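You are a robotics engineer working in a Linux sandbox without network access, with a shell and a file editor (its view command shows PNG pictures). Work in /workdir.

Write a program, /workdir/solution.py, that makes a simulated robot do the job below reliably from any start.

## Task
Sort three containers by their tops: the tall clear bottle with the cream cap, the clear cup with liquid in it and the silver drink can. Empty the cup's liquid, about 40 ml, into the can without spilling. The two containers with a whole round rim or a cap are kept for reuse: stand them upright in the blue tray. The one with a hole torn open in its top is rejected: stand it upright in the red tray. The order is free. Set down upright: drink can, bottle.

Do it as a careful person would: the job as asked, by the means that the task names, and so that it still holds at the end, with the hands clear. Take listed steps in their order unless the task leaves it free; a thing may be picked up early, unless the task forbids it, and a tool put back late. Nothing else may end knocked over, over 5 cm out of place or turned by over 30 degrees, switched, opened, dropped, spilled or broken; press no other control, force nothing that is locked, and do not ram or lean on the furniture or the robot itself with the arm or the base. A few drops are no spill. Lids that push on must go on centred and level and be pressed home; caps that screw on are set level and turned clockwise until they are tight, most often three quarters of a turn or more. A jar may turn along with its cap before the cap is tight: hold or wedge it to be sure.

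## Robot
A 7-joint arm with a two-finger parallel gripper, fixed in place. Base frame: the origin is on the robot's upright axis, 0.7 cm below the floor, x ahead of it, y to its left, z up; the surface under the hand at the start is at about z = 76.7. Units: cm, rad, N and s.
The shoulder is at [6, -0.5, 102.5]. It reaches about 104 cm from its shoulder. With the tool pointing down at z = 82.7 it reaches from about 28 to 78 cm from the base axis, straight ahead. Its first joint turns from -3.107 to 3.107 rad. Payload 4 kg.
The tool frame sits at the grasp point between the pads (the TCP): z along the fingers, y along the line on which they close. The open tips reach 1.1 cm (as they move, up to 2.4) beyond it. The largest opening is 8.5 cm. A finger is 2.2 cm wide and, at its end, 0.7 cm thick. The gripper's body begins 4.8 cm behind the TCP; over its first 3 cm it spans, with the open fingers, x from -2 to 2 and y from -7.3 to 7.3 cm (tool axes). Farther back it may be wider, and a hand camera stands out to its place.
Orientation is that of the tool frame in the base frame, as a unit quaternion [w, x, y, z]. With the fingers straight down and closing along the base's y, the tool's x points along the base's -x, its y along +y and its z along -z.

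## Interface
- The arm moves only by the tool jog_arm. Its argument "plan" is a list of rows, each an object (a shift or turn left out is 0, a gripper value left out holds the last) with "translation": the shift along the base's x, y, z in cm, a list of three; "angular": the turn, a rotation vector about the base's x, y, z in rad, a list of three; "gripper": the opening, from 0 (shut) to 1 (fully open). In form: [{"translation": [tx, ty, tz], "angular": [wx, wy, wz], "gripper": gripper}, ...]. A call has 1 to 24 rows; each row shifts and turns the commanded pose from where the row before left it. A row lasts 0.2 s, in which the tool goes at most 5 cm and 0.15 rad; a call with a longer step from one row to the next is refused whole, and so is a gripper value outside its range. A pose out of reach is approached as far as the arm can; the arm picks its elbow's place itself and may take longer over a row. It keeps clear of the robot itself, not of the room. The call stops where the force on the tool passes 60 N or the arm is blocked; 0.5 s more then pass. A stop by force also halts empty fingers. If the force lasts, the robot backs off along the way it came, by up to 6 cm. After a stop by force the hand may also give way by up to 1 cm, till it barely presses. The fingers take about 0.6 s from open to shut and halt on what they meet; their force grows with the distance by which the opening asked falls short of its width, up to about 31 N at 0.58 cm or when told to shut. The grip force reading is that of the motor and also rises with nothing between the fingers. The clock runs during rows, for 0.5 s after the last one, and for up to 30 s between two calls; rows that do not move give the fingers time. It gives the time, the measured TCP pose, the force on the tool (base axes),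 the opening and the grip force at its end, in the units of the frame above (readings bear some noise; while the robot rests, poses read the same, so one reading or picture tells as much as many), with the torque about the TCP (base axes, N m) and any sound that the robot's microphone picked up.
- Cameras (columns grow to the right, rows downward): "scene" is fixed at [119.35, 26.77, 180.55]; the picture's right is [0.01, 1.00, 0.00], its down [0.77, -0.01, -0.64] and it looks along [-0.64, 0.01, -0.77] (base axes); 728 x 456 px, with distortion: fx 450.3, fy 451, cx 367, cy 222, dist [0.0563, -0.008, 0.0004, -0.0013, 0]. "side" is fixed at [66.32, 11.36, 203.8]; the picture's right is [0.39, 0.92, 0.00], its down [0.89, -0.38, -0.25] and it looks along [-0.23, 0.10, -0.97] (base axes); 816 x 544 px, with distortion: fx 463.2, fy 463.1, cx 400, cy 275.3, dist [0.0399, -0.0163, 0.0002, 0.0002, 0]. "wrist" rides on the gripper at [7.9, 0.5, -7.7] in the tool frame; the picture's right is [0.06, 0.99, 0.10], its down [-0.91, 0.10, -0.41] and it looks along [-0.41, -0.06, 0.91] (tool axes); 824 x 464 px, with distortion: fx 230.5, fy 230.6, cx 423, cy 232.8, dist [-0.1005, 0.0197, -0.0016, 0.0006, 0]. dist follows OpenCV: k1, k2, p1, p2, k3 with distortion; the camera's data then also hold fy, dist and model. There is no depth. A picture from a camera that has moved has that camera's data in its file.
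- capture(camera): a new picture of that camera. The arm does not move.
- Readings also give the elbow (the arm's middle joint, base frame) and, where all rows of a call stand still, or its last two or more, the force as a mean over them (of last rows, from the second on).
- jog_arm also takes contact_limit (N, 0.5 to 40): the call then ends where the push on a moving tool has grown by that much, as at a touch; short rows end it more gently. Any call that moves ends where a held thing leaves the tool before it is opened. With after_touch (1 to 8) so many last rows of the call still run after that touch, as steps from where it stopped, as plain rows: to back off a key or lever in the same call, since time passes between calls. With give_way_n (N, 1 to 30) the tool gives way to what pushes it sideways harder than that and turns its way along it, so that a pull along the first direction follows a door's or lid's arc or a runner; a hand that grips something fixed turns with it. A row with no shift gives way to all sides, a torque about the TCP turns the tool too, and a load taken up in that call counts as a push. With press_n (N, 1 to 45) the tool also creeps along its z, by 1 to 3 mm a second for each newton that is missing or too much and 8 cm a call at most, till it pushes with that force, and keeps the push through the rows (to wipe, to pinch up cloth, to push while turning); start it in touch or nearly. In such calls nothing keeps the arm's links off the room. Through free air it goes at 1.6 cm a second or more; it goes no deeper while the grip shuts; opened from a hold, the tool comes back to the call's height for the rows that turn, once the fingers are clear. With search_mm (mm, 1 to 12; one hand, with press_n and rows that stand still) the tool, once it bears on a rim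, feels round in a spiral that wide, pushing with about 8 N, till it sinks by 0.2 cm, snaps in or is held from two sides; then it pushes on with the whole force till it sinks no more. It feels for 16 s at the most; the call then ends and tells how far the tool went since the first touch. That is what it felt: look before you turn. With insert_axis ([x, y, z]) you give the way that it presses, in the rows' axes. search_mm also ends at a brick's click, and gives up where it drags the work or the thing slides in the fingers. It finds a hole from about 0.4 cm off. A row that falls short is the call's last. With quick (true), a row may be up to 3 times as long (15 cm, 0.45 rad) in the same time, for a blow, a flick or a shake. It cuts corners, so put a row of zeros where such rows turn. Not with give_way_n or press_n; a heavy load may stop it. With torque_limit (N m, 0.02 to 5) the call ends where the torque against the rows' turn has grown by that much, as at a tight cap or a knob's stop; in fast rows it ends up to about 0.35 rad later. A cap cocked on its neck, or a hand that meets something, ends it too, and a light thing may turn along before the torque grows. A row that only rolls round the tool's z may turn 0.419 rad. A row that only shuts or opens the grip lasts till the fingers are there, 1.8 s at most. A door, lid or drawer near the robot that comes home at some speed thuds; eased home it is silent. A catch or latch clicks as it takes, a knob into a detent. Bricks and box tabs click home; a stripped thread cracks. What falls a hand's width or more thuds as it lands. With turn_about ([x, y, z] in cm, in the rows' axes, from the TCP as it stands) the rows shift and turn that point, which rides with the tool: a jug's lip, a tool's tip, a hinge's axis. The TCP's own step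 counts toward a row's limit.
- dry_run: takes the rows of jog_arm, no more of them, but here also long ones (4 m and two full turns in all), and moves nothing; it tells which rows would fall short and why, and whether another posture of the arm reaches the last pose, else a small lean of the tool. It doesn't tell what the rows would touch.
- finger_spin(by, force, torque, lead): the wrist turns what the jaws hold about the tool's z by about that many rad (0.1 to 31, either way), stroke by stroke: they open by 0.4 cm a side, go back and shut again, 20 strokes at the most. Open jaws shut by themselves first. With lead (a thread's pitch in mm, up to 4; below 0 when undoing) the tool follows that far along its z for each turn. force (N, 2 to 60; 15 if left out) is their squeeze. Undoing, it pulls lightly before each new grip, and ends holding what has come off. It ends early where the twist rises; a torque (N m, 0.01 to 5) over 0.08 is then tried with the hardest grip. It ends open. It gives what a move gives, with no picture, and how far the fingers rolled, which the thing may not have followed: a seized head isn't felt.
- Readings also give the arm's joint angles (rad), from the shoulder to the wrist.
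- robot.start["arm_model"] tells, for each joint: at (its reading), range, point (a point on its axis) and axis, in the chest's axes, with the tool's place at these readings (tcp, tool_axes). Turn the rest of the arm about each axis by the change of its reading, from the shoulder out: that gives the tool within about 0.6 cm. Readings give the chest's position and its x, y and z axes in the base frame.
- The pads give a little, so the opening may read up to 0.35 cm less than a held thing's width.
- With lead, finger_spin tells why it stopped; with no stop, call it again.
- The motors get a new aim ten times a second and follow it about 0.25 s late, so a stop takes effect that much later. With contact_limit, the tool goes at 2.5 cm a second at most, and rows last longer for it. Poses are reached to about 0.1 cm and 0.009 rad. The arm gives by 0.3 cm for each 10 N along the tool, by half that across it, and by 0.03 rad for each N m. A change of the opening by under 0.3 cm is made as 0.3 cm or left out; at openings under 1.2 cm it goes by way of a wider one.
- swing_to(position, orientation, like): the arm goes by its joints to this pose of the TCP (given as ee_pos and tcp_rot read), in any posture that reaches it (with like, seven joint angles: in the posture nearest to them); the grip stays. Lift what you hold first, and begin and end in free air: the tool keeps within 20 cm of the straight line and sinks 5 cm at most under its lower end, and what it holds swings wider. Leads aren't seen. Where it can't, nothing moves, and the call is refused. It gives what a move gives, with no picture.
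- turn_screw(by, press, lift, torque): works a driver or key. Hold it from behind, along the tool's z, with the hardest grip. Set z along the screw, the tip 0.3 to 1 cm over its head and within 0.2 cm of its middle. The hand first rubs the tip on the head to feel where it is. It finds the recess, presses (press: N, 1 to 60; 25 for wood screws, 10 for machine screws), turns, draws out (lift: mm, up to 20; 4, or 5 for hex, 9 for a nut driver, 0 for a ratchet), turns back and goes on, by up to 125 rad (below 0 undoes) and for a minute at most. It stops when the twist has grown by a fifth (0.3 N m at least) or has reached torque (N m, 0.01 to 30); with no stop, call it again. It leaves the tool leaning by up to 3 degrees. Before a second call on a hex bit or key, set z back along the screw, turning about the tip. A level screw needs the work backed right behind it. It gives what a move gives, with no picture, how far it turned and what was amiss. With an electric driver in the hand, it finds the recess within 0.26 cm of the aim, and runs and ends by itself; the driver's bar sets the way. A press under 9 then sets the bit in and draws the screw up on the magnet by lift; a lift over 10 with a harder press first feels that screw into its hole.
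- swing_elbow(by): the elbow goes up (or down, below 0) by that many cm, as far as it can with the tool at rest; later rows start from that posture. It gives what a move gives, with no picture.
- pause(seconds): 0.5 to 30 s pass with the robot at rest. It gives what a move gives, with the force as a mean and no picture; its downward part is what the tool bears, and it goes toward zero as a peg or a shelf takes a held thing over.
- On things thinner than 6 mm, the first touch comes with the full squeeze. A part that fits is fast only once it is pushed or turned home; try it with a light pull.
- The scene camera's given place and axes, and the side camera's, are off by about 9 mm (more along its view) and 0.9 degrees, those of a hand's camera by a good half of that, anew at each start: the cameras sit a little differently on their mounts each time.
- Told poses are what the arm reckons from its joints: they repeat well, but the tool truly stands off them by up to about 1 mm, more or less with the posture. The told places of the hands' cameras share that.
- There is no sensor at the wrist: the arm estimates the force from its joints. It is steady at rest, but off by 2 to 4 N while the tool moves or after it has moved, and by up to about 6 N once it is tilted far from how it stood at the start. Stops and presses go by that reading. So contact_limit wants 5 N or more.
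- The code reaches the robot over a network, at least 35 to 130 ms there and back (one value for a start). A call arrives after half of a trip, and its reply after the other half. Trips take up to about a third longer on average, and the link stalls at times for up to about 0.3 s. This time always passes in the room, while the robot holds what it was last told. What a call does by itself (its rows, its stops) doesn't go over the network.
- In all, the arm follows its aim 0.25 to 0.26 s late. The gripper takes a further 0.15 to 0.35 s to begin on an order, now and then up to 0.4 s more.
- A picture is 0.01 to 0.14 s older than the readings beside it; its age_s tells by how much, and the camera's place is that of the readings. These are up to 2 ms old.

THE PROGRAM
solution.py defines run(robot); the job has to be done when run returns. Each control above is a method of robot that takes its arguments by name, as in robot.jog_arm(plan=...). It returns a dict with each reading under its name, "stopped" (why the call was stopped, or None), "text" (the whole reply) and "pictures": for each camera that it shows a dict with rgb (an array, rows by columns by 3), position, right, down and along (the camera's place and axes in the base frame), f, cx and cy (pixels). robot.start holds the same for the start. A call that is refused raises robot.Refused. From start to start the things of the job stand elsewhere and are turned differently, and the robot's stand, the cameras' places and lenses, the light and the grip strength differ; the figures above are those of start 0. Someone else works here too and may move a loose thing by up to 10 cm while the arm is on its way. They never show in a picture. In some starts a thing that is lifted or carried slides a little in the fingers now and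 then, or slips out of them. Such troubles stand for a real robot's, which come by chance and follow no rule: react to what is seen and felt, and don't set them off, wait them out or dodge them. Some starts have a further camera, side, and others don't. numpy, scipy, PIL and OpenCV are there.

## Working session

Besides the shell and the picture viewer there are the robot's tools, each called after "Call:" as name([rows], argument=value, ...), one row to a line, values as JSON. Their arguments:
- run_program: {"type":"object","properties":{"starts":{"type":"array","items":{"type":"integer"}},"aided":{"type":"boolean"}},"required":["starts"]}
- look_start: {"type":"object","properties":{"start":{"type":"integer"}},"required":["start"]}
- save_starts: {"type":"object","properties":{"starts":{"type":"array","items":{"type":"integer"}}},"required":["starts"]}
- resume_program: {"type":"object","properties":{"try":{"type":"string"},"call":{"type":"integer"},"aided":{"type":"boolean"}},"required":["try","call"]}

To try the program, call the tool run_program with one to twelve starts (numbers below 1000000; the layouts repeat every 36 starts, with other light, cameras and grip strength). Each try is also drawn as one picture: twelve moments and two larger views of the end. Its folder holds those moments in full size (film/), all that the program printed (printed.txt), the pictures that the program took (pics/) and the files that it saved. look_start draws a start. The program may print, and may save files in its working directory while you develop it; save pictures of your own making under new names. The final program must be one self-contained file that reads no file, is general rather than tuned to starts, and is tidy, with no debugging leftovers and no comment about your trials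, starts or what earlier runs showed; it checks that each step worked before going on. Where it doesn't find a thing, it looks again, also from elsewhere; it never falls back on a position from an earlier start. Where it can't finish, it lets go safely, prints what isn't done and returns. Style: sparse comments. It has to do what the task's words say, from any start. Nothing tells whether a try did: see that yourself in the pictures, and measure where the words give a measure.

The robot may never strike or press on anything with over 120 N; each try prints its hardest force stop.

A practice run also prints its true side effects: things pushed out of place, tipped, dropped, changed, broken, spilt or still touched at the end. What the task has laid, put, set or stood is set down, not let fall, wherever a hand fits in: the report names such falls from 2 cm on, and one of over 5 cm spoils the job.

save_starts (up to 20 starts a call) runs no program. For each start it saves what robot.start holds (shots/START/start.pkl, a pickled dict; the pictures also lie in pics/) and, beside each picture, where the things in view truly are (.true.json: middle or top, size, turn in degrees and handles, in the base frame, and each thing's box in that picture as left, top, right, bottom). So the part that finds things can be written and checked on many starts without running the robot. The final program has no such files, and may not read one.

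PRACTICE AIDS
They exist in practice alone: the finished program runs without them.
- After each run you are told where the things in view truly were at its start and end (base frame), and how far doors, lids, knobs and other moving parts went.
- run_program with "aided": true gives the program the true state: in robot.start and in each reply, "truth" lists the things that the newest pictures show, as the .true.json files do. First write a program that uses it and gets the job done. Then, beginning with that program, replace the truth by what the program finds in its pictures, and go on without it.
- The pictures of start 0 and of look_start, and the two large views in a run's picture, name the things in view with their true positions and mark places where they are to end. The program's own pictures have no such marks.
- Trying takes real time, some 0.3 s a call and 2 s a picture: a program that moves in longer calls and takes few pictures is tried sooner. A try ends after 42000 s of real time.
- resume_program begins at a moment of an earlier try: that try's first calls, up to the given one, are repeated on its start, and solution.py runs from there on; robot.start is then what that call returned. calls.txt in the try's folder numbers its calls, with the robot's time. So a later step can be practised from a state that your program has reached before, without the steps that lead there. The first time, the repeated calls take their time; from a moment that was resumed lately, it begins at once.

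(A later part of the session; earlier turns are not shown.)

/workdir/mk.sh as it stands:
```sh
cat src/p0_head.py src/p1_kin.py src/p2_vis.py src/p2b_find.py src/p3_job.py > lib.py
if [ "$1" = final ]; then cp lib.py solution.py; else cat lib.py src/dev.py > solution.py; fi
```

Call:
run_program(starts=[196010,196748,341623,370345,235007,636474,799965,738496,241930,214659])

```text
start 196010: the program ran to its end; ended at 621 s after 338 calls; force stops 0; side effects: none; picture: runs/036_start196010/film.png
truly, at the start (base frame, cm): alcohol dipping cup middle [44.9, 10.4, 78.8], turned 6.0 degrees; empty drink can middle [28.8, 16.0, 83.0], turned -4.0 degrees; blue sorting tray middle [47.9, 34.8, 77.7], turned -92.0 degrees; red sorting tray middle [36.8, 63.1, 77.7], turned -119.0 degrees; alcohol bottle middle [87.7, 20.7, 85.3], turned -156.0 degrees
truly, at the end (base frame, cm): alcohol dipping cup middle [52.6, 34.7, 79.2], turned -83.0 degrees; empty drink can middle [36.9, 63.0, 83.4], turned 52.0 degrees; blue sorting tray middle [47.9, 34.8, 77.7], turned -92.0 degrees; red sorting tray middle [36.8, 63.1, 77.7], turned -119.0 degrees; alcohol bottle middle [43.2, 34.9, 84.5], turned -116.0 degrees; bottle cap middle [43.2, 34.9, 92.8], turned -116.0 degrees; grey heating plate plug middle [56.3, 20.2, 78.9], turned 0.0 degrees; grey USB plug middle [64.1, 20.3, 83.0], turned 0.0 degrees; power strip switch middle [60.4, 20.2, 78.6], turned to -11.0 degrees (shut -11.0, open 11.0); white phone charger middle [64.1, 20.3, 80.0], turned 0.0 degrees; yellow power strip middle [61.9, 20.3, 77.1], turned 0.0 degrees; black iron plug middle [67.7, 20.3, 78.9], turned 0.0 degrees; white charging lead middle [63.1, 11.5, 79.9];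 white tablet frame middle [75.0, 38.9, 77.2], turned -97.0 degrees; dark green phone board middle [76.4, 20.1, 77.0], turned -89.0 degrees; cream side rail middle [77.6, 23.0, 77.1], turned -91.0 degrees
truly, parts that move: heating plate switch turns from -11 (shut) to 11 (open) degrees: -11 at the start, -11 to -11 on the way, -11 at the end; power strip switch turns from -11 (shut) to 11 (open) degrees: -11 at the start, -11 to -11 on the way, -11 at the end; tweezer leaf turns from 0 (shut) to 4 (open) degrees: -0 at the start, -0 to -0 on the way, -0 at the end; soldering iron switch turns from -11 (shut) to 11 (open) degrees: -11 at the start, -11 to -11 on the way, -11 at the end; parts scale tare button slides from 0 (shut) to 2 (open) mm: -0 at the start, -0 to -0 on the way, -0 at the end; pliers handle turns from 0 (shut) to 32 (open) degrees: 0 at the start, 0 to 0 on the way, 0 at the end

start 196748: the program ran to its end; ended at 625 s after 342 calls; force stops 0; side effects: none; picture: runs/036_start196748/film.png
truly, at the start (base frame, cm): alcohol dipping cup middle [32.0, -8.7, 78.4], turned 6.0 degrees; empty drink can middle [35.9, -0.7, 82.7], turned 92.0 degrees; blue sorting tray middle [36.7, 22.9, 77.4], turned 117.0 degrees; red sorting tray middle [32.5, 48.6, 77.4], turned -31.0 degrees; alcohol bottle middle [88.2, 14.1, 85.0], turned -154.0 degrees; grey heating plate plug middle [56.7, 13.0, 78.6], turned 2.0 degrees; grey USB plug middle [64.5, 13.2, 82.7], turned 2.0 degrees; white charging lead middle [63.7, 4.4, 79.6]; power strip switch middle [60.8, 13.1, 78.3], turned to -11.0 degrees (shut -11.0, open 11.0); white phone charger middle [64.5, 13.2, 79.7], turned 2.0 degrees
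truly, at the end (base frame, cm): alcohol dipping cup middle [40.9, 25.1, 78.8], turned -71.0 degrees; empty drink can middle [32.8, 48.7, 83.1], turned -173.0 degrees; blue sorting tray middle [36.7, 22.9, 77.4], turned 117.0 degrees; red sorting tray middle [32.5, 48.6, 77.4], turned -31.0 degrees; alcohol bottle middle [32.7, 20.8, 84.2], turned -86.0 degrees; bottle cap middle [32.7, 20.8, 92.4], turned -86.0 degrees; grey heating plate plug middle [56.7, 13.0, 78.6], turned 2.0 degrees; power strip switch middle [60.8, 13.1, 78.3], turned to -11.0 degrees (shut -11.0, open 11.0); grey USB plug middle [64.5, 13.2, 82.7], turned 2.0 degrees; white phone charger middle [64.5, 13.2, 79.7], turned 2.0 degrees; yellow power strip middle [62.3, 13.2, 76.8], turned 2.0 degrees; white charging lead middle [63.7, 4.4, 79.6]; black iron plug middle [68.1, 13.3, 78.6], turned 2.0 degrees
truly, parts that move: power strip switch turns from -11 (shut) to 11 (open) degrees: -11 at the start, -11 to -11 on the way, -11 at the end; heating plate switch turns from -11 (shut) to 11 (open) degrees: -11 at the start, -11 to -11 on the way, -11 at the end; pliers handle turns from 0 (shut) to 32 (open) degrees: 0 at the start, 0 to 0 on the way, 0 at the end; tweezer leaf turns from 0 (shut) to 4 (open) degrees: -0 at the start, -0 to -0 on the way, -0 at the end; soldering iron switch turns from -11 (shut) to 11 (open) degrees: -11 at the start, -11 to -11 on the way, -11 at the end; parts scale tare button slides from 0 (shut) to 2 (open) mm: -0 at the start, -0 to -0 on the way, -0 at the end

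start 341623: the program ran to its end; ended at 814 s after 478 calls; force stops 0; side effects: none; picture: runs/036_start341623/film.png
truly, at the start (base frame, cm): alcohol dipping cup middle [41.4, -7.0, 78.7], turned -54.0 degrees; empty drink can middle [39.7, 8.8, 83.0], turned 161.0 degrees; blue sorting tray middle [32.5, 31.4, 77.7], turned 97.0 degrees; red sorting tray middle [31.2, 52.8, 77.7], turned 54.0 degrees; alcohol bottle middle [86.3, 18.7, 85.3], turned -153.0 degrees
truly, at the end (base frame, cm): alcohol dipping cup middle [37.1, 32.0, 79.1], turned 28.0 degrees; empty drink can middle [31.4, 52.7, 83.4], turned -126.0 degrees; blue sorting tray middle [32.5, 31.4, 77.7], turned 97.0 degrees; red sorting tray middle [31.3, 52.8, 77.7], turned 54.0 degrees; alcohol bottle middle [27.8, 30.8, 84.5], turned -71.0 degrees; bottle cap middle [27.8, 30.8, 92.7], turned -71.0 degrees; grey heating plate plug middle [54.9, 16.9, 78.8], turned 3.0 degrees; power strip switch middle [59.0, 17.1, 78.6], turned to -11.0 degrees (shut -11.0, open 11.0); grey USB plug middle [62.7, 17.3, 82.9], turned 3.0 degrees; white phone charger middle [62.7, 17.3, 79.9], turned 3.0 degrees; yellow power strip middle [60.5, 17.2, 77.1], turned 3.0 degrees; white charging lead middle [62.0, 8.5, 79.8]; black iron plug middle [66.3, 17.5, 78.8], turned 3.0 degrees
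truly, parts that move: heating plate switch turns from -11 (shut) to 11 (open) degrees: -11 at the start, -11 to -11 on the way, -11 at the end; power strip switch turns from -11 (shut) to 11 (open) degrees: -11 at the start, -11 to -11 on the way, -11 at the end; pliers handle turns from 0 (shut) to 32 (open) degrees: -0 at the start, -0 to -0 on the way, -0 at the end; tweezer leaf turns from 0 (shut) to 4 (open) degrees: -0 at the start, -0 to -0 on the way, -0 at the end; soldering iron switch turns from -11 (shut) to 11 (open) degrees: -11 at the start, -11 to -11 on the way, -11 at the end

start 370345: the program ran to its end; ended at 590 s after 324 calls; force stops 0; side effects: none; picture: runs/036_start370345/film.png
truly, at the start (base frame, cm): alcohol dipping cup middle [4.3, -22.6, 79.6], turned -64.0 degrees; empty drink can middle [9.0, -33.7, 83.9], turned -81.0 degrees; blue sorting tray middle [28.0, -26.9, 78.6], turned 176.0 degrees; red sorting tray middle [60.0, -22.7, 78.6], turned 13.0 degrees; alcohol bottle middle [21.7, -79.6, 86.2], turned 119.0 degrees; grey heating plate plug middle [18.8, -48.3, 79.8], turned -85.0 degrees; grey USB plug middle [19.5, -56.1, 83.9], turned -85.0 degrees; white charging lead middle [10.7, -57.1, 81.0]; power strip switch middle [19.1, -52.4, 79.5], turned to -11.0 degrees (shut -11.0, open 11.0); white phone charger middle [19.5, -56.1, 80.9], turned -85.0 degrees; yellow power strip middle [19.3, -53.9, 78.0], turned -85.0 degrees; grey heating plate cord middle [-7.5, -51.0, 77.4]; black iron plug middle [19.8, -59.7, 79.8], turned -85.0 degrees; white charging plug middle [-2.4, -58.1, 77.0], turned 4.0 degrees; blue test phone middle [-10.1, -58.7, 77.0], turned 5.0 degrees
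truly, at the end (base frame, cm): alcohol dipping cup middle [27.6, -31.4, 80.0], turned -36.0 degrees; empty drink can middle [60.1, -22.6, 84.3], turned -47.0 degrees; blue sorting tray middle [28.0, -26.9, 78.6], turned 176.0 degrees; red sorting tray middle [60.0, -22.7, 78.6], turned 13.0 degrees; alcohol bottle middle [28.0, -22.4, 85.4], turned -167.0 degrees; bottle cap middle [28.0, -22.4, 93.6], turned -167.0 degrees; grey heating plate plug middle [18.8, -48.3, 79.8], turned -85.0 degrees; power strip switch middle [19.1, -52.4, 79.5], turned to -11.0 degrees (shut -11.0, open 11.0); grey USB plug middle [19.5, -56.1, 83.9], turned -85.0 degrees; white phone charger middle [19.5, -56.1, 80.9], turned -85.0 degrees; yellow power strip middle [19.3, -53.9, 78.0], turned -85.0 degrees; white charging lead middle [10.7, -57.1, 81.0]; black iron plug middle [19.8, -59.7, 79.8], turned -85.0 degrees
truly, parts that move: power strip switch turns from -11 (shut) to 11 (open) degrees: -11 at the start, -11 to -11 on the way, -11 at the end; pliers handle turns from 0 (shut) to 32 (open) degrees: -0 at the start, -0 to -0 on the way, -0 at the end; tweezer leaf turns from 0 (shut) to 4 (open) degrees: -0 at the start, -0 to -0 on the way, -0 at the end

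start 235007: the program ran to its end; ended at 604 s after 333 calls; force stops 0; side effects: none; picture: runs/036_start235007/film.png
truly, at the start (base frame, cm): alcohol dipping cup middle [33.9, -0.5, 78.4], turned 109.0 degrees; empty drink can middle [25.8, 5.3, 82.6], turned 151.0 degrees; blue sorting tray middle [39.1, 33.6, 77.3], turned -82.0 degrees; red sorting tray middle [39.2, 62.9, 77.3], turned 86.0 degrees; alcohol bottle middle [83.8, 13.2, 84.9], turned -159.0 degrees; grey heating plate plug middle [52.4, 14.6, 78.5], turned -3.0 degrees; grey USB plug middle [60.2, 14.2, 82.6], turned -3.0 degrees; white charging lead middle [58.7, 5.5, 79.5]
truly, at the end (base frame, cm): alcohol dipping cup middle [43.6, 34.4, 78.8], turned 39.0 degrees; empty drink can middle [39.2, 63.0, 83.0], turned -95.0 degrees; blue sorting tray middle [39.1, 33.6, 77.3], turned -82.0 degrees; red sorting tray middle [39.2, 62.9, 77.3], turned 86.0 degrees; alcohol bottle middle [34.4, 32.9, 84.1], turned -100.0 degrees; bottle cap middle [34.4, 32.9, 92.4], turned -100.0 degrees; grey heating plate plug middle [52.4, 14.6, 78.5], turned -3.0 degrees; grey USB plug middle [60.2, 14.2, 82.6], turned -3.0 degrees; power strip switch middle [56.5, 14.4, 78.2], turned to -11.0 degrees (shut -11.0, open 11.0); white phone charger middle [60.2, 14.2, 79.6], turned -3.0 degrees; yellow power strip middle [58.0, 14.3, 76.7], turned -3.0 degrees; black iron plug middle [63.8, 14.0, 78.5], turned -3.0 degrees; white charging lead middle [58.7, 5.5, 79.5]; white tablet frame middle [70.4, 34.3, 76.8], turned -95.0 degrees; beige rag middle [60.2, 54.8, 75.4], its own corners [[53.9, 61.5, 75.4], [52.0, 51.9, 75.4], [66.4, 48.3, 75.4], [68.3, 57.9, 75.5]], 100%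 lying open
truly, parts that move: heating plate switch turns from -11 (shut) to 11 (open) degrees: -11 at the start, -11 to -11 on the way, -11 at the end; power strip switch turns from -11 (shut) to 11 (open) degrees: -11 at the start, -11 to -11 on the way, -11 at the end; pliers handle turns from 0 (shut) to 32 (open) degrees: 0 at the start, 0 to 0 on the way, 0 at the end; tweezer leaf turns from 0 (shut) to 4 (open) degrees: -0 at the start, -0 to -0 on the way, -0 at the end; soldering iron switch turns from -11 (shut) to 11 (open) degrees: -11 at the start, -11 to -11 on the way, -11 at the end; parts scale tare button slides from 0 (shut) to 2 (open) mm: -0 at the start, -0 to -0 on the way, -0 at the end

start 636474: the program ran to its end; ended at 570 s after 326 calls; force stops 0; side effects: none; picture: runs/036_start636474/film.png
truly, at the start (base frame, cm): alcohol dipping cup middle [36.3, 5.6, 78.1], turned 68.0 degrees; empty drink can middle [33.5, 12.9, 82.3], turned -140.0 degrees; blue sorting tray middle [38.1, 50.3, 77.0], turned -123.0 degrees; red sorting tray middle [31.6, 76.4, 77.0], turned -94.0 degrees; alcohol bottle middle [87.7, 27.8, 84.6], turned -152.0 degrees
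truly, at the end (base frame, cm): alcohol dipping cup middle [34.3, 52.9, 78.5], turned 85.0 degrees; empty drink can middle [31.7, 76.8, 82.7], turned -154.0 degrees; blue sorting tray middle [38.1, 50.3, 77.0], turned -123.0 degrees; red sorting tray middle [31.6, 76.4, 77.0], turned -94.0 degrees; alcohol bottle middle [42.1, 47.9, 83.8], turned -108.0 degrees; bottle cap middle [42.1, 47.9, 92.1], turned -108.0 degrees; grey heating plate plug middle [56.4, 25.3, 78.2], turned 4.0 degrees; power strip switch middle [60.4, 25.5, 77.9], turned to -11.0 degrees (shut -11.0, open 11.0); grey USB plug middle [64.1, 25.8, 82.3], turned 4.0 degrees
truly, parts that move: heating plate switch turns from -11 (shut) to 11 (open) degrees: -11 at the start, -11 to -11 on the way, -11 at the end; power strip switch turns from -11 (shut) to 11 (open) degrees: -11 at the start, -11 to -11 on the way, -11 at the end; soldering iron switch turns from -11 (shut) to 11 (open) degrees: -11 at the start, -11 to -11 on the way, -11 at the end; parts scale tare button slides from 0 (shut) to 2 (open) mm: -0 at the start, -0 to -0 on the way, -0 at the end; pliers handle turns from 0 (shut) to 32 (open) degrees: 0 at the start, 0 to 0 on the way, 0 at the end; tweezer leaf turns from 0 (shut) to 4 (open) degrees: -0 at the start, -0 to -0 on the way, -0 at the end

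start 799965: the program ran to its end; ended at 608 s after 336 calls; force stops 0; side effects: none; picture: runs/036_start799965/film.png
truly, at the start (base frame, cm): alcohol dipping cup middle [40.9, 1.6, 78.6], turned -39.0 degrees; empty drink can middle [37.1, 9.5, 82.8], turned 113.0 degrees; blue sorting tray middle [39.8, 25.8, 77.5], turned 92.0 degrees; red sorting tray middle [32.6, 54.6, 77.5], turned -57.0 degrees; alcohol bottle middle [86.3, 20.1, 85.1], turned -153.0 degrees; grey heating plate cord middle [56.8, -8.2, 76.3]
truly, at the end (base frame, cm): alcohol dipping cup middle [44.4, 26.0, 79.0], turned -134.0 degrees; empty drink can middle [32.8, 54.6, 83.2], turned -169.0 degrees; blue sorting tray middle [39.8, 25.8, 77.5], turned 92.0 degrees; red sorting tray middle [32.6, 54.6, 77.5], turned -57.0 degrees; alcohol bottle middle [35.3, 25.5, 84.3], turned -97.0 degrees; bottle cap middle [35.3, 25.5, 92.6], turned -96.0 degrees; grey heating plate plug middle [54.9, 18.2, 78.7], turned 3.0 degrees; grey USB plug middle [62.7, 18.6, 82.8], turned 3.0 degrees; power strip switch middle [59.0, 18.4, 78.4], turned to -11.0 degrees (shut -11.0, open 11.0); white phone charger middle [62.7, 18.6, 79.8], turned 3.0 degrees; yellow power strip middle [60.5, 18.5, 76.9], turned 3.0 degrees; white charging lead middle [62.1, 9.8, 79.7]; black iron plug middle [66.3, 18.8, 78.7], turned 3.0 degrees; grey heating plate cord middle [56.8, -8.2, 76.3]; white charging plug middle [64.0, -3.3, 75.9], turned 90.0 degrees; white tablet frame middle [70.1, 37.1, 77.0], turned -90.0 degrees
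truly, parts that move: heating plate switch turns from -11 (shut) to 11 (open) degrees: -11 at the start, -11 to -11 on the way, -11 at the end; power strip switch turns from -11 (shut) to 11 (open) degrees: -11 at the start, -11 to -11 on the way, -11 at the end; pliers handle turns from 0 (shut) to 32 (open) degrees: -0 at the start, -0 to -0 on the way, -0 at the end; tweezer leaf turns from 0 (shut) to 4 (open) degrees: -0 at the start, -0 to -0 on the way, -0 at the end; soldering iron switch turns from -11 (shut) to 11 (open) degrees: -11 at the start, -11 to -11 on the way, -11 at the end; parts scale tare button slides from 0 (shut) to 2 (open) mm: -0 at the start, -0 to -0 on the way, -0 at the end

start 738496: the program ran to its end; ended at 1003 s after 549 calls; force stops 0; side effects: alcohol bottle tipped; alcohol bottle was dropped, not set down; picture: runs/036_start738496/film.png
truly, at the start (base frame, cm): alcohol dipping cup middle [44.0, 2.9, 79.1], turned 28.0 degrees; empty drink can middle [44.3, 15.9, 83.4], turned -119.0 degrees; blue sorting tray middle [38.0, 44.3, 78.1], turned -138.0 degrees; red sorting tray middle [33.7, 72.3, 78.1], turned -57.0 degrees; alcohol bottle middle [88.1, 28.4, 85.7], turned -151.0 degrees; grey heating plate plug middle [56.9, 25.2, 79.3], turned 5.0 degrees; grey USB plug middle [64.6, 25.9, 83.4], turned 5.0 degrees; white charging lead middle [64.4, 17.1, 80.2]; power strip switch middle [60.9, 25.6, 79.0], turned to -11.0 degrees (shut -11.0, open 11.0); white phone charger middle [64.6, 25.9, 80.4], turned 5.0 degrees; yellow power strip middle [62.4, 25.7, 77.5], turned 5.0 degrees; grey heating plate cord middle [59.8, -1.0, 76.9]; black iron plug middle [68.2, 26.3, 79.3], turned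 5.0 degrees
truly, at the end (base frame, cm): alcohol dipping cup middle [41.1, 40.9, 79.5], turned 54.0 degrees; empty drink can middle [33.7, 72.4, 83.8], turned -104.0 degrees; blue sorting tray middle [38.0, 44.3, 78.1], turned -138.0 degrees; red sorting tray middle [33.7, 72.3, 78.1], turned -57.0 degrees; alcohol bottle middle [83.1, 12.3, 79.9], turned 26.0 degrees; grey heating plate plug middle [56.9, 25.2, 79.3], turned 5.0 degrees; power strip switch middle [60.9, 25.6, 79.0], turned to -11.0 degrees (shut -11.0, open 11.0); grey USB plug middle [64.6, 25.9, 83.4], turned 5.0 degrees; white phone charger middle [64.6, 25.9, 80.4], turned 5.0 degrees; yellow power strip middle [62.4, 25.7, 77.5], turned 5.0 degrees; white charging lead middle [64.4, 17.1, 80.2]; black iron plug middle [68.2, 26.3, 79.3], turned 5.0 degrees
truly, parts that move: power strip switch turns from -11 (shut) to 11 (open) degrees: -11 at the start, -11 to -11 on the way, -11 at the end; heating plate switch turns from -11 (shut) to 11 (open) degrees: -11 at the start, -11 to -11 on the way, -11 at the end; tweezer leaf turns from 0 (shut) to 4 (open) degrees: -0 at the start, -0 to -0 on the way, -0 at the end; soldering iron switch turns from -11 (shut) to 11 (open) degrees: -11 at the start, -11 to -11 on the way, -11 at the end; parts scale tare button slides from 0 (shut) to 2 (open) mm: -0 at the start, -0 to -0 on the way, -0 at the end; pliers handle turns from 0 (shut) to 32 (open) degrees: -0 at the start, -0 to -0 on the way, -0 at the end
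Trouble: the bottle slipped out of the fingers.
Trouble: the bottle slipped out of the fingers.
Trouble: the bottle is no longer where it stood.
Trouble: the can was not found standing on the bench.
Trouble: the can was not found standing on the bench.
Trouble: the can was not found standing on the bench.
Trouble: the bottle was not found standing on the bench.
Trouble: the bottle was not found standing on the bench.
Trouble: the bottle was not found standing on the bench.
Not done: the can does not stand in the red tray.
Not done: the bottle does not stand in the blue tray.

start 241930: the program ran to its end; ended at 591 s after 331 calls; force stops 0; side effects: none; picture: runs/036_start241930/film.png
truly, at the start (base frame, cm): alcohol dipping cup middle [24.5, 4.6, 79.2], turned 32.0 degrees; empty drink can middle [37.4, 9.2, 83.5], turned -1.0 degrees; blue sorting tray middle [27.7, 29.5, 78.2], turned -137.0 degrees; red sorting tray middle [32.1, 61.6, 78.2], turned -173.0 degrees; alcohol bottle middle [83.1, 18.0, 85.8], turned -155.0 degrees
truly, at the end (base frame, cm): alcohol dipping cup middle [24.5, 32.8, 79.6], turned 28.0 degrees; empty drink can middle [32.0, 62.0, 83.9], turned 26.0 degrees; blue sorting tray middle [27.6, 29.6, 78.2], turned -137.0 degrees; red sorting tray middle [32.1, 61.6, 78.2], turned -173.0 degrees; alcohol bottle middle [31.0, 26.0, 85.0], turned -92.0 degrees; bottle cap middle [31.0, 26.0, 93.2], turned -92.0 degrees; grey heating plate plug middle [51.7, 17.4, 79.3], turned 1.0 degrees; power strip switch middle [55.8, 17.4, 79.1], turned to -11.0 degrees (shut -11.0, open 11.0); grey USB plug middle [59.5, 17.5, 83.4], turned 1.0 degrees; white phone charger middle [59.5, 17.5, 80.4], turned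 1.0 degrees; yellow power strip middle [57.3, 17.4, 77.6], turned 1.0 degrees
truly, parts that move: heating plate switch turns from -11 (shut) to 11 (open) degrees: -11 at the start, -11 to -11 on the way, -11 at the end; power strip switch turns from -11 (shut) to 11 (open) degrees: -11 at the start, -11 to -11 on the way, -11 at the end; pliers handle turns from 0 (shut) to 32 (open) degrees: -0 at the start, -0 to -0 on the way, -0 at the end; tweezer leaf turns from 0 (shut) to 4 (open) degrees: -0 at the start, -0 to -0 on the way, -0 at the end; soldering iron switch turns from -11 (shut) to 11 (open) degrees: -11 at the start, -11 to -11 on the way, -11 at the end; parts scale tare button slides from 0 (shut) to 2 (open) mm: -0 at the start, -0 to -0 on the way, -0 at the end

start 214659: the program ran to its end; ended at 577 s after 330 calls; force stops 0; side effects: none; picture: runs/036_start214659/film.png
truly, at the start (base frame, cm): alcohol dipping cup middle [34.9, -9.6, 79.9], turned 88.0 degrees; empty drink can middle [44.8, -5.8, 84.2], turned 22.0 degrees; blue sorting tray middle [49.8, 32.3, 78.9], turned 64.0 degrees; red sorting tray middle [41.3, 64.3, 78.9], turned 86.0 degrees; alcohol bottle middle [89.5, 9.0, 86.5], turned -162.0 degrees
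truly, at the end (base frame, cm): alcohol dipping cup middle [53.9, 30.2, 80.3], turned 119.0 degrees; empty drink can middle [41.3, 64.3, 84.6], turned 78.0 degrees; blue sorting tray middle [49.8, 32.3, 78.9], turned 64.0 degrees; red sorting tray middle [41.1, 64.1, 78.9], turned 86.0 degrees; alcohol bottle middle [45.6, 34.0, 85.7], turned -117.0 degrees; bottle cap middle [45.6, 34.0, 93.9], turned -117.0 degrees; grey heating plate plug middle [58.2, 11.9, 80.1], turned -6.0 degrees; grey USB plug middle [66.0, 11.1, 84.2], turned -6.0 degrees; power strip switch middle [62.3, 11.5, 79.8], turned to -11.0 degrees (shut -11.0, open 11.0); white phone charger middle [66.0, 11.1, 81.2], turned -6.0 degrees; yellow power strip middle [63.8, 11.3, 78.3], turned -6.0 degrees; black iron plug middle [69.6, 10.7, 80.1], turned -6.0 degrees; white charging lead middle [64.0, 2.3, 81.1]; white tablet frame middle [76.9, 29.4, 78.4], turned -116.0 degrees; beige rag middle [68.0, 51.6, 77.0], its own corners [[62.0, 58.6, 77.0], [59.6, 49.1, 77.0], [73.8, 44.8, 77.0], [76.2, 54.3, 77.0]], 100% lying open; small blue contact board middle [79.4, 16.8, 78.4], turned -116.0 degrees
truly, parts that move: heating plate switch turns from -11 (shut) to 11 (open) degrees: -11 at the start, -11 to -11 on the way, -11 at the end; power strip switch turns from -11 (shut) to 11 (open) degrees: -11 at the start, -11 to -11 on the way, -11 at the end; pliers handle turns from 0 (shut) to 32 (open) degrees: 0 at the start, 0 to 0 on the way, 0 at the end; tweezer leaf turns from 0 (shut) to 4 (open) degrees: -0 at the start, -0 to -0 on the way, -0 at the end; soldering iron switch turns from -11 (shut) to 11 (open) degrees: -11 at the start, -11 to -11 on the way, -11 at the end; parts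 scale tare button slides from 0 (shut) to 2 (open) mm: -0 at the start, -0 to -0 on the way, -0 at the end
```

View /workdir/runs/036_start738496/film.png

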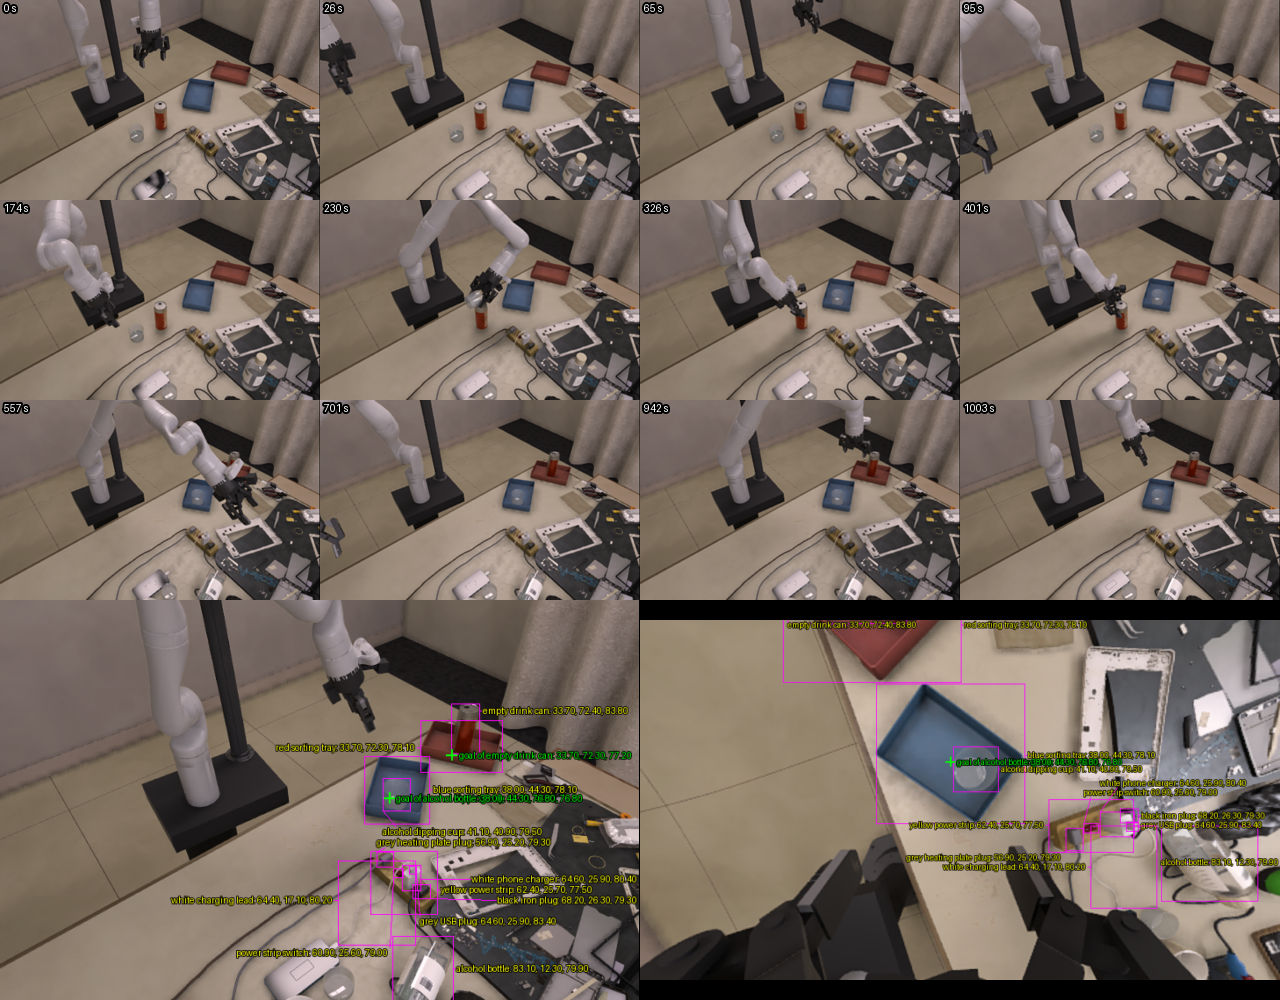

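```bash
cd /workdir && for d in runs/036_*; do echo $d $(cat $d/printed.txt | head -3); done; ls runs/036_start738496 runs/036_start738496/pics | head -150 | tr '\n' ' '; echo; sed -n 270,345p runs/036_start738496/calls.txt | cut -c1-200
```

```text
runs/036_start196010
runs/036_start196748
runs/036_start214659
runs/036_start235007
runs/036_start241930
runs/036_start341623
runs/036_start370345
runs/036_start636474
runs/036_start738496 Trouble: the bottle slipped out of the fingers. Trouble: the bottle slipped out of the fingers. Trouble: the bottle is no longer where it stood.
runs/036_start799965
runs/036_start738496: calls.txt film film.png pics printed.txt solution.py  runs/036_start738496/pics: 000_scene.json 000_scene.png 000_side.json 000_side.png 000_wrist.json 000_wrist.png 002_wrist.json 002_wrist.png 007_wrist.json 007_wrist.png 012_wrist.json 012_wrist.png 018_wrist.json 018_wrist.png 022_wrist.json 022_wrist.png 026_wrist.json 026_wrist.png 030_wrist.json 030_wrist.png 034_wrist.json 034_wrist.png 041_wrist.json 041_wrist.png 046_wrist.json 046_wrist.png 051_wrist.json 051_wrist.png 056_wrist.json 056_wrist.png 061_wrist.json 061_wrist.png 066_wrist.json 066_wrist.png 071_wrist.json 071_wrist.png 077_wrist.json 077_wrist.png 081_wrist.json 081_wrist.png 087_wrist.json 087_wrist.png 090_wrist.json 090_wrist.png 095_wrist.json 095_wrist.png 098_wrist.json 098_wrist.png 103_wrist.json 103_wrist.png 106_wrist.json 106_wrist.png 117_wrist.json 117_wrist.png 120_wrist.json 120_wrist.png 129_wrist.json 129_wrist.png 134_wrist.json 134_wrist.png 143_wrist.json 143_wrist.png 147_wrist.json 147_wrist.png 151_wrist.json 151_wrist.png 307_wrist.json 307_wrist.png 316_wrist.json 316_wrist.png 320_wrist.json 320_wrist.png 324_wrist.json 324_wrist.png 337_wrist.json 337_wrist.png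 340_wrist.json 340_wrist.png 354_wrist.json 354_wrist.png 361_wrist.json 361_wrist.png 364_wrist.json 364_wrist.png 372_wrist.json 372_wrist.png 375_wrist.json 375_wrist.png 379_wrist.json 379_wrist.png 382_wrist.json 382_wrist.png 384_wrist.json 384_wrist.png 388_wrist.json 388_wrist.png 393_wrist.json 393_wrist.png 397_wrist.json 397_wrist.png 400_wrist.json 400_wrist.png 404_wrist.json 404_wrist.png 407_wrist.json 407_wrist.png 410_wrist.json 410_wrist.png 415_wrist.json 415_wrist.png 419_wrist.json 419_wrist.png 424_wrist.json 424_wrist.png 428_wrist.json 428_wrist.png 432_wrist.json 432_wrist.png 436_wrist.json 436_wrist.png 440_wrist.json 440_wrist.png 447_wrist.json 447_wrist.png 450_wrist.json 450_wrist.png 454_wrist.json 454_wrist.png 457_wrist.json 457_wrist.png 461_wrist.json 461_wrist.png 464_wrist.json 464_wrist.png 469_wrist.json 469_wrist.png 472_wrist.json 472_wrist.png 474_wrist.json 474_wrist.png 478_wrist.json 
270 463.9 s pause
271 464.0 s capture
272 467.5 s jog_arm
273 474.7 s jog_arm
274 480.1 s jog_arm
275 481.6 s jog_arm
276 483.4 s jog_arm
277 486.4 s jog_arm
278 487.5 s pause
279 487.6 s capture
280 491.5 s swing_to
281 491.5 s dry_run
282 492.6 s pause
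283 492.6 s capture
284 498.8 s jog_arm
285 499.8 s pause
286 499.9 s capture
287 502.9 s jog_arm
288 504.7 s jog_arm
289 506.7 s jog_arm
290 508.9 s jog_arm
291 510.6 s jog_arm
292 511.7 s pause
293 512.8 s pause
294 514.5 s jog_arm
295 516.0 s jog_arm
296 517.4 s swing_to
297 517.5 s dry_run
298 518.5 s pause
299 518.6 s capture
300 523.9 s jog_arm
301 525.0 s pause
302 525.0 s capture
303 528.0 s jog_arm
304 530.0 s jog_arm
305 531.9 s jog_arm
306 533.7 s jog_arm
307 536.4 s jog_arm
308 537.5 s pause
309 538.5 s pause
310 540.3 s jog_arm
311 541.6 s jog_arm
312 543.0 s swing_to
313 543.0 s dry_run
314 544.1 s pause
315 544.1 s capture
316 545.1 s jog_arm
317 546.3 s jog_arm
318 547.7 s jog_arm
319 549.3 s swing_to
320 549.4 s dry_run
321 550.4 s pause
322 550.5 s capture
323 553.0 s jog_arm
324 554.1 s pause
325 554.1 s capture
326 555.7 s jog_arm
327 557.2 s jog_arm
328 559.2 s swing_to
329 561.6 s swing_to
330 561.6 s dry_run
331 562.7 s pause
332 562.8 s capture
333 565.1 s jog_arm
334 566.2 s pause
335 566.2 s capture
336 570.8 s swing_to
337 570.8 s dry_run
338 571.9 s pause
339 571.9 s capture
340 574.7 s jog_arm
341 575.8 s pause
342 575.8 s capture
343 577.9 s pause
344 577.9 s capture
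345 581.4 s swing_to
```

```bash
cd /workdir && cp solution.py final_v36.py && sh mk.sh
```

```text
(no output)
```

Call:
run_program(starts=[738496,341623], aided=true)

```text
start 738496: the program ran to its end; ended at 563 s after 325 calls; force stops 0; side effects: none; picture: runs/037_start738496/film.png
truly, at the start (base frame, cm): alcohol dipping cup middle [44.0, 2.9, 79.1], turned 28.0 degrees; empty drink can middle [44.3, 15.9, 83.4], turned -119.0 degrees; blue sorting tray middle [38.0, 44.3, 78.1], turned -138.0 degrees; red sorting tray middle [33.7, 72.3, 78.1], turned -57.0 degrees; alcohol bottle middle [88.1, 28.4, 85.7], turned -151.0 degrees; grey heating plate plug middle [56.9, 25.2, 79.3], turned 5.0 degrees; grey USB plug middle [64.6, 25.9, 83.4], turned 5.0 degrees; white charging lead middle [64.4, 17.1, 80.2]; power strip switch middle [60.9, 25.6, 79.0], turned to -11.0 degrees (shut -11.0, open 11.0); white phone charger middle [64.6, 25.9, 80.4], turned 5.0 degrees; yellow power strip middle [62.4, 25.7, 77.5], turned 5.0 degrees; grey heating plate cord middle [59.8, -1.0, 76.9]; black iron plug middle [68.2, 26.3, 79.3], turned 5.0 degrees
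truly, at the end (base frame, cm): alcohol dipping cup middle [41.1, 41.2, 79.5], turned 56.0 degrees; empty drink can middle [33.6, 72.5, 83.8], turned -94.0 degrees; blue sorting tray middle [38.0, 44.3, 78.1], turned -138.0 degrees; red sorting tray middle [33.7, 72.3, 78.1], turned -57.0 degrees; alcohol bottle middle [35.1, 47.7, 84.9], turned -111.0 degrees; bottle cap middle [35.1, 47.7, 93.1], turned -111.0 degrees; grey heating plate plug middle [56.9, 25.2, 79.3], turned 5.0 degrees; power strip switch middle [60.9, 25.6, 79.0], turned to -11.0 degrees (shut -11.0, open 11.0); grey USB plug middle [64.6, 25.9, 83.4], turned 5.0 degrees; white phone charger middle [64.6, 25.9, 80.4], turned 5.0 degrees; yellow power strip middle [62.4, 25.7, 77.5], turned 5.0 degrees; white charging lead middle [64.4, 17.1, 80.2]; black iron plug middle [68.2, 26.3, 79.3], turned 5.0 degrees
truly, parts that move: power strip switch turns from -11 (shut) to 11 (open) degrees: -11 at the start, -11 to -11 on the way, -11 at the end; heating plate switch turns from -11 (shut) to 11 (open) degrees: -11 at the start, -11 to -11 on the way, -11 at the end; tweezer leaf turns from 0 (shut) to 4 (open) degrees: -0 at the start, -0 to -0 on the way, -0 at the end; soldering iron switch turns from -11 (shut) to 11 (open) degrees: -11 at the start, -11 to -11 on the way, -11 at the end; parts scale tare button slides from 0 (shut) to 2 (open) mm: -0 at the start, -0 to -0 on the way, -0 at the end; pliers handle turns from 0 (shut) to 32 (open) degrees: -0 at the start, -0 to -0 on the way, -0 at the end

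start 341623: the program ran to its end; ended at 611 s after 331 calls; force stops 0; side effects: none; picture: runs/037_start341623/film.png
truly, at the start (base frame, cm): alcohol dipping cup middle [41.4, -7.0, 78.7], turned -54.0 degrees; empty drink can middle [39.7, 8.8, 83.0], turned 161.0 degrees; blue sorting tray middle [32.5, 31.4, 77.7], turned 97.0 degrees; red sorting tray middle [31.2, 52.8, 77.7], turned 54.0 degrees; alcohol bottle middle [86.3, 18.7, 85.3], turned -153.0 degrees
truly, at the end (base frame, cm): alcohol dipping cup middle [37.0, 32.0, 79.1], turned 38.0 degrees; empty drink can middle [31.4, 52.9, 83.4], turned -119.0 degrees; blue sorting tray middle [32.5, 31.4, 77.7], turned 97.0 degrees; red sorting tray middle [31.2, 52.8, 77.7], turned 54.0 degrees; alcohol bottle middle [27.8, 30.8, 84.5], turned -71.0 degrees; bottle cap middle [27.8, 30.8, 92.7], turned -71.0 degrees; grey heating plate plug middle [54.9, 16.9, 78.8], turned 3.0 degrees; power strip switch middle [59.0, 17.1, 78.6], turned to -11.0 degrees (shut -11.0, open 11.0); grey USB plug middle [62.7, 17.3, 82.9], turned 3.0 degrees; white phone charger middle [62.7, 17.3, 79.9], turned 3.0 degrees; yellow power strip middle [60.5, 17.2, 77.1], turned 3.0 degrees; white charging lead middle [62.0, 8.5, 79.8]; black iron plug middle [66.3, 17.5, 78.8], turned 3.0 degrees
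truly, parts that move: heating plate switch turns from -11 (shut) to 11 (open) degrees: -11 at the start, -11 to -11 on the way, -11 at the end; power strip switch turns from -11 (shut) to 11 (open) degrees: -11 at the start, -11 to -11 on the way, -11 at the end; pliers handle turns from 0 (shut) to 32 (open) degrees: -0 at the start, -0 to -0 on the way, -0 at the end; tweezer leaf turns from 0 (shut) to 4 (open) degrees: -0 at the start, -0 to -0 on the way, -0 at the end; soldering iron switch turns from -11 (shut) to 11 (open) degrees: -11 at the start, -11 to -11 on the way, -11 at the end
```

```bash
cd /workdir && grep -c capture runs/036_start738496/calls.txt; ls runs/036_start738496/pics/*wrist.png | wc -l; paste <(grep capture runs/036_start738496/calls.txt | cut -d' ' -f1,2) <(ls runs/036_start738496/pics/ | grep wrist.png | tail -n +2) | sed -n 28,46p; ls runs/036_start738496/film; cat mont.py; sed -n '/capture stand can/,$p' runs/037_start738496/log.txt | cut -c1-170 | head -40
```

```text
95
96
117 267.1	143_wrist.png
121 270.7	147_wrist.png
124 278.7	151_wrist.png
271 464.0	307_wrist.png
279 487.6	316_wrist.png
283 492.6	320_wrist.png
286 499.9	324_wrist.png
299 518.6	337_wrist.png
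302 525.0	340_wrist.png
315 544.1	354_wrist.png
322 550.5	361_wrist.png
325 554.1	364_wrist.png
332 562.8	372_wrist.png
335 566.2	375_wrist.png
339 571.9	379_wrist.png
342 575.8	382_wrist.png
344 577.9	384_wrist.png
348 586.2	388_wrist.png
352 592.7	393_wrist.png
00_0s.png
01_26s.png
02_65s.png
03_95s.png
04_174s.png
05_230s.png
06_326s.png
07_401s.png
08_557s.png
09_701s.png
10_942s.png
11_1003s.png
import cv2,numpy as np,sys
def mont(files,out,cols=3,w=660,labels=None):
    ims=[]
    for i,f in enumerate(files):
        im=cv2.imread(f) if isinstance(f,str) else f
        im=cv2.resize(im,(w,int(im.shape[0]*w/im.shape[1])),interpolation=cv2.INTER_AREA if im.shape[1]>w else cv2.INTER_CUBIC)
        cv2.putText(im,str(labels[i]) if labels else (f if isinstance(f,str) else str(i)),(3,14),0,0.5,(0,255,255),1)
        ims.append(im)
    h=max(i.shape[0] for i in ims)
    ims=[np.pad(i,((0,h-i.shape[0]),(0,0),(0,0))) for i in ims]
    while len(ims)%cols: ims.append(np.zeros_like(ims[0]))
    cv2.imwrite(out,np.vstack([np.hstack(ims[i:i+cols]) for i in range(0,len(ims),cols)]))
if __name__=='__main__':
    mont(sys.argv[4:],sys.argv[1],int(sys.argv[2]),int(sys.argv[3]))
279 capture stand can can [33.6, 72.5, 83.8] tilt 0 rel [-0.1, 0.6, -19.2]
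   # best_place [] -> [0.8, [33.78, 72.51, 91.2]]
   # spot_thing ['can[33.66, 72.27, 91.2]'] -> [33.82, 72.49, 91.2]
280 swing_to 487.2 [88.2, 28.59, 110.33] F [0.5, 0.2, -1.3] g 8.51 0.0 q [0.33, 0.88, 0.39, 0.75, -1.01, 0.82, 0.92]  
   # enter [] -> station turn 20 pitch 35 cost 0.53 q[0.34, 0.9, 0.45, 0.74, -1.06, 0.84, 0.93]
283 capture approach bottle
   # best_place [] -> [0.81, [88.18, 28.47, 95.29]]
   # spot_thing ['bottle[88.18, 28.47, 95.29]'] -> [88.19, 28.46, 95.29]
284 jog_arm 494.5 [88.15, 28.47, 98.85] F [0.7, 0.5, -0.2] g 8.51 0.0 q [0.29, 0.95, 0.24, 0.98, -1.17, 0.59, 1.25]  
286 capture approach bottle
   # best_place [] -> [0.8, [88.19, 28.34, 95.29]]
   # spot_thing ['bottle[88.19, 28.46, 95.29]'] -> [88.15, 28.38, 95.29]
287 jog_arm 498.6 [88.15, 28.38, 93.85] F [0.8, 1.1, 0.4] g 8.51 0.0 q [0.25, 1.0, 0.14, 1.03, -1.25, 0.51, 1.41]  
288 jog_arm 500.3 [88.13, 28.37, 93.92] F [0.6, 0.4, -0.3] g 3.76 0.1 q [0.25, 1.0, 0.14, 1.03, -1.25, 0.51, 1.4]  
289 jog_arm 502.3 [88.12, 28.38, 93.92] F [0.5, 0.3, -0.1] g 3.2 89.6 q [0.25, 1.0, 0.14, 1.03, -1.24, 0.51, 1.4]  
290 jog_arm 504.1 [88.13, 28.38, 95.94] F [1.4, -0.3, -1.8] g 3.2 89.2 q [0.26, 0.97, 0.17, 1.01, -1.21, 0.54, 1.34]  
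291 jog_arm 506.8 [88.1, 28.4, 110.35] F [-0.4, -0.4, -1.8] g 3.2 89.8 q [0.32, 0.88, 0.38, 0.76, -1.0, 0.82, 0.92]  
292 swing_to 511.4 [31.46, 30.06, 110.37] F [0.8, -0.6, -1.8] g 3.2 89.8 q [0.57, -0.16, 0.28, 2.26, -1.13, 0.87, 1.79]  
   # enter [] -> station turn 20 pitch 35 cost 0.82 q[0.6, -0.15, 0.3, 2.25, -1.14, 0.87, 1.8]
295 capture place bottle bottle [31.5, 30.1, 102.2] tilt 0 rel [0.0, 0.0, -8.2]
   # find_tray ['blue tray[38.1, 44.3, 79.96] h132'] -> blue tray[38.09, 44.41, 79.96] h132
296 jog_arm 516.1 [34.96, 47.77, 110.3] F [1.3, 0.5, -1.1] g 3.2 89.6 q [0.78, 0.14, 0.03, 1.96, -1.27, 0.52, 1.61]  
297 jog_arm 521.7 [34.98, 47.75, 98.11] F [2.0, -1.0, -1.6] g 3.2 90.0 q [0.78, 0.37, 0.03, 2.17, -2.02, 0.56, 2.46]  
298 jog_arm 525.8 [35.05, 47.71, 93.08] F [1.0, -0.2, 1.6] g 3.2 89.3 q [0.83, 0.5, 0.1, 2.22, -2.21, 0.69, 2.69] STOP stopped in row 18: the force on the tool changed by
   # touch_down [] -> 0.02
299 jog_arm 527.3 [35.05, 47.71, 93.08] F [0.8, 0.1, 1.2] g 3.83 0.2 q [0.83, 0.5, 0.1, 2.22, -2.21, 0.68, 2.69]  
300 jog_arm 529.1 [35.05, 47.71, 93.08] F [1.0, 0.0, 1.0] g 8.51 0.0 q [0.83, 0.5, 0.1, 2.22, -2.21, 0.68, 2.69]  
301 jog_arm 531.2 [35.0, 47.72, 103.04] F [0.8, -0.3, 0.0] g 8.51 0.2 q [0.76, 0.26, 0.0, 2.1, -1.73, 0.5, 2.14]  
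303 capture stand bottle bottle [35.1, 47.7, 84.9] tilt 0 rel [0.1, 0.0, -18.1]
   # best_place [] -> [0.81, [35.15, 47.72, 94.46]]
   # spot_thing ['bottle[35.03, 47.72, 94.46]'] -> [35.16, 47.76, 94.46]
304 swing_to 537.4 [43.08, 42.28, 106.44] F [0.7, -0.4, -0.8] g 8.51 0.1 q [0.58, 0.53, -0.16, 1.16, -0.26, 1.34, 1.26]  
   # enter [] -> station turn 38 pitch 70 cost 0.62 q[0.59, 0.52, -0.15, 1.17, -0.26, 1.34, 1.26]
307 capture inspect bottle
308 jog_arm 541.3 [29.22, 40.15, 106.52] F [2.0, -0.4, 0.0] g 8.51 0.1 q [0.79, 0.17, -0.14, 1.68, -0.2, 1.01, 0.67]  
310 capture inspect bottle
   # sightings ['bottleNone'] -> [[35.14, 47.78, 94.49]]
   # inspect ['bottle[35.14, 47.79, 94.46]'] -> []
   # find_tray ['blue tray[38.09, 44.41, 79.96] h132'] -> blue tray[38.08, 44.41, 79.96] h132
311 swing_to 546.8 [39.47, 65.32, 102.08] F [1.0, -0.4, -0.6] g 8.51 0.0 q [1.03, 0.73, 0.38, 1.26, -1.24, 0.99, 1.6]  
```

```bash
cd /workdir && d=runs/036_start738496/pics && python mont.py v/f738.png 2 700 $d/320_wrist.png $d/324_wrist.png $d/337_wrist.png $d/340_wrist.png $d/354_wrist.png $d/361_wrist.png
```

```text
(no output)
```

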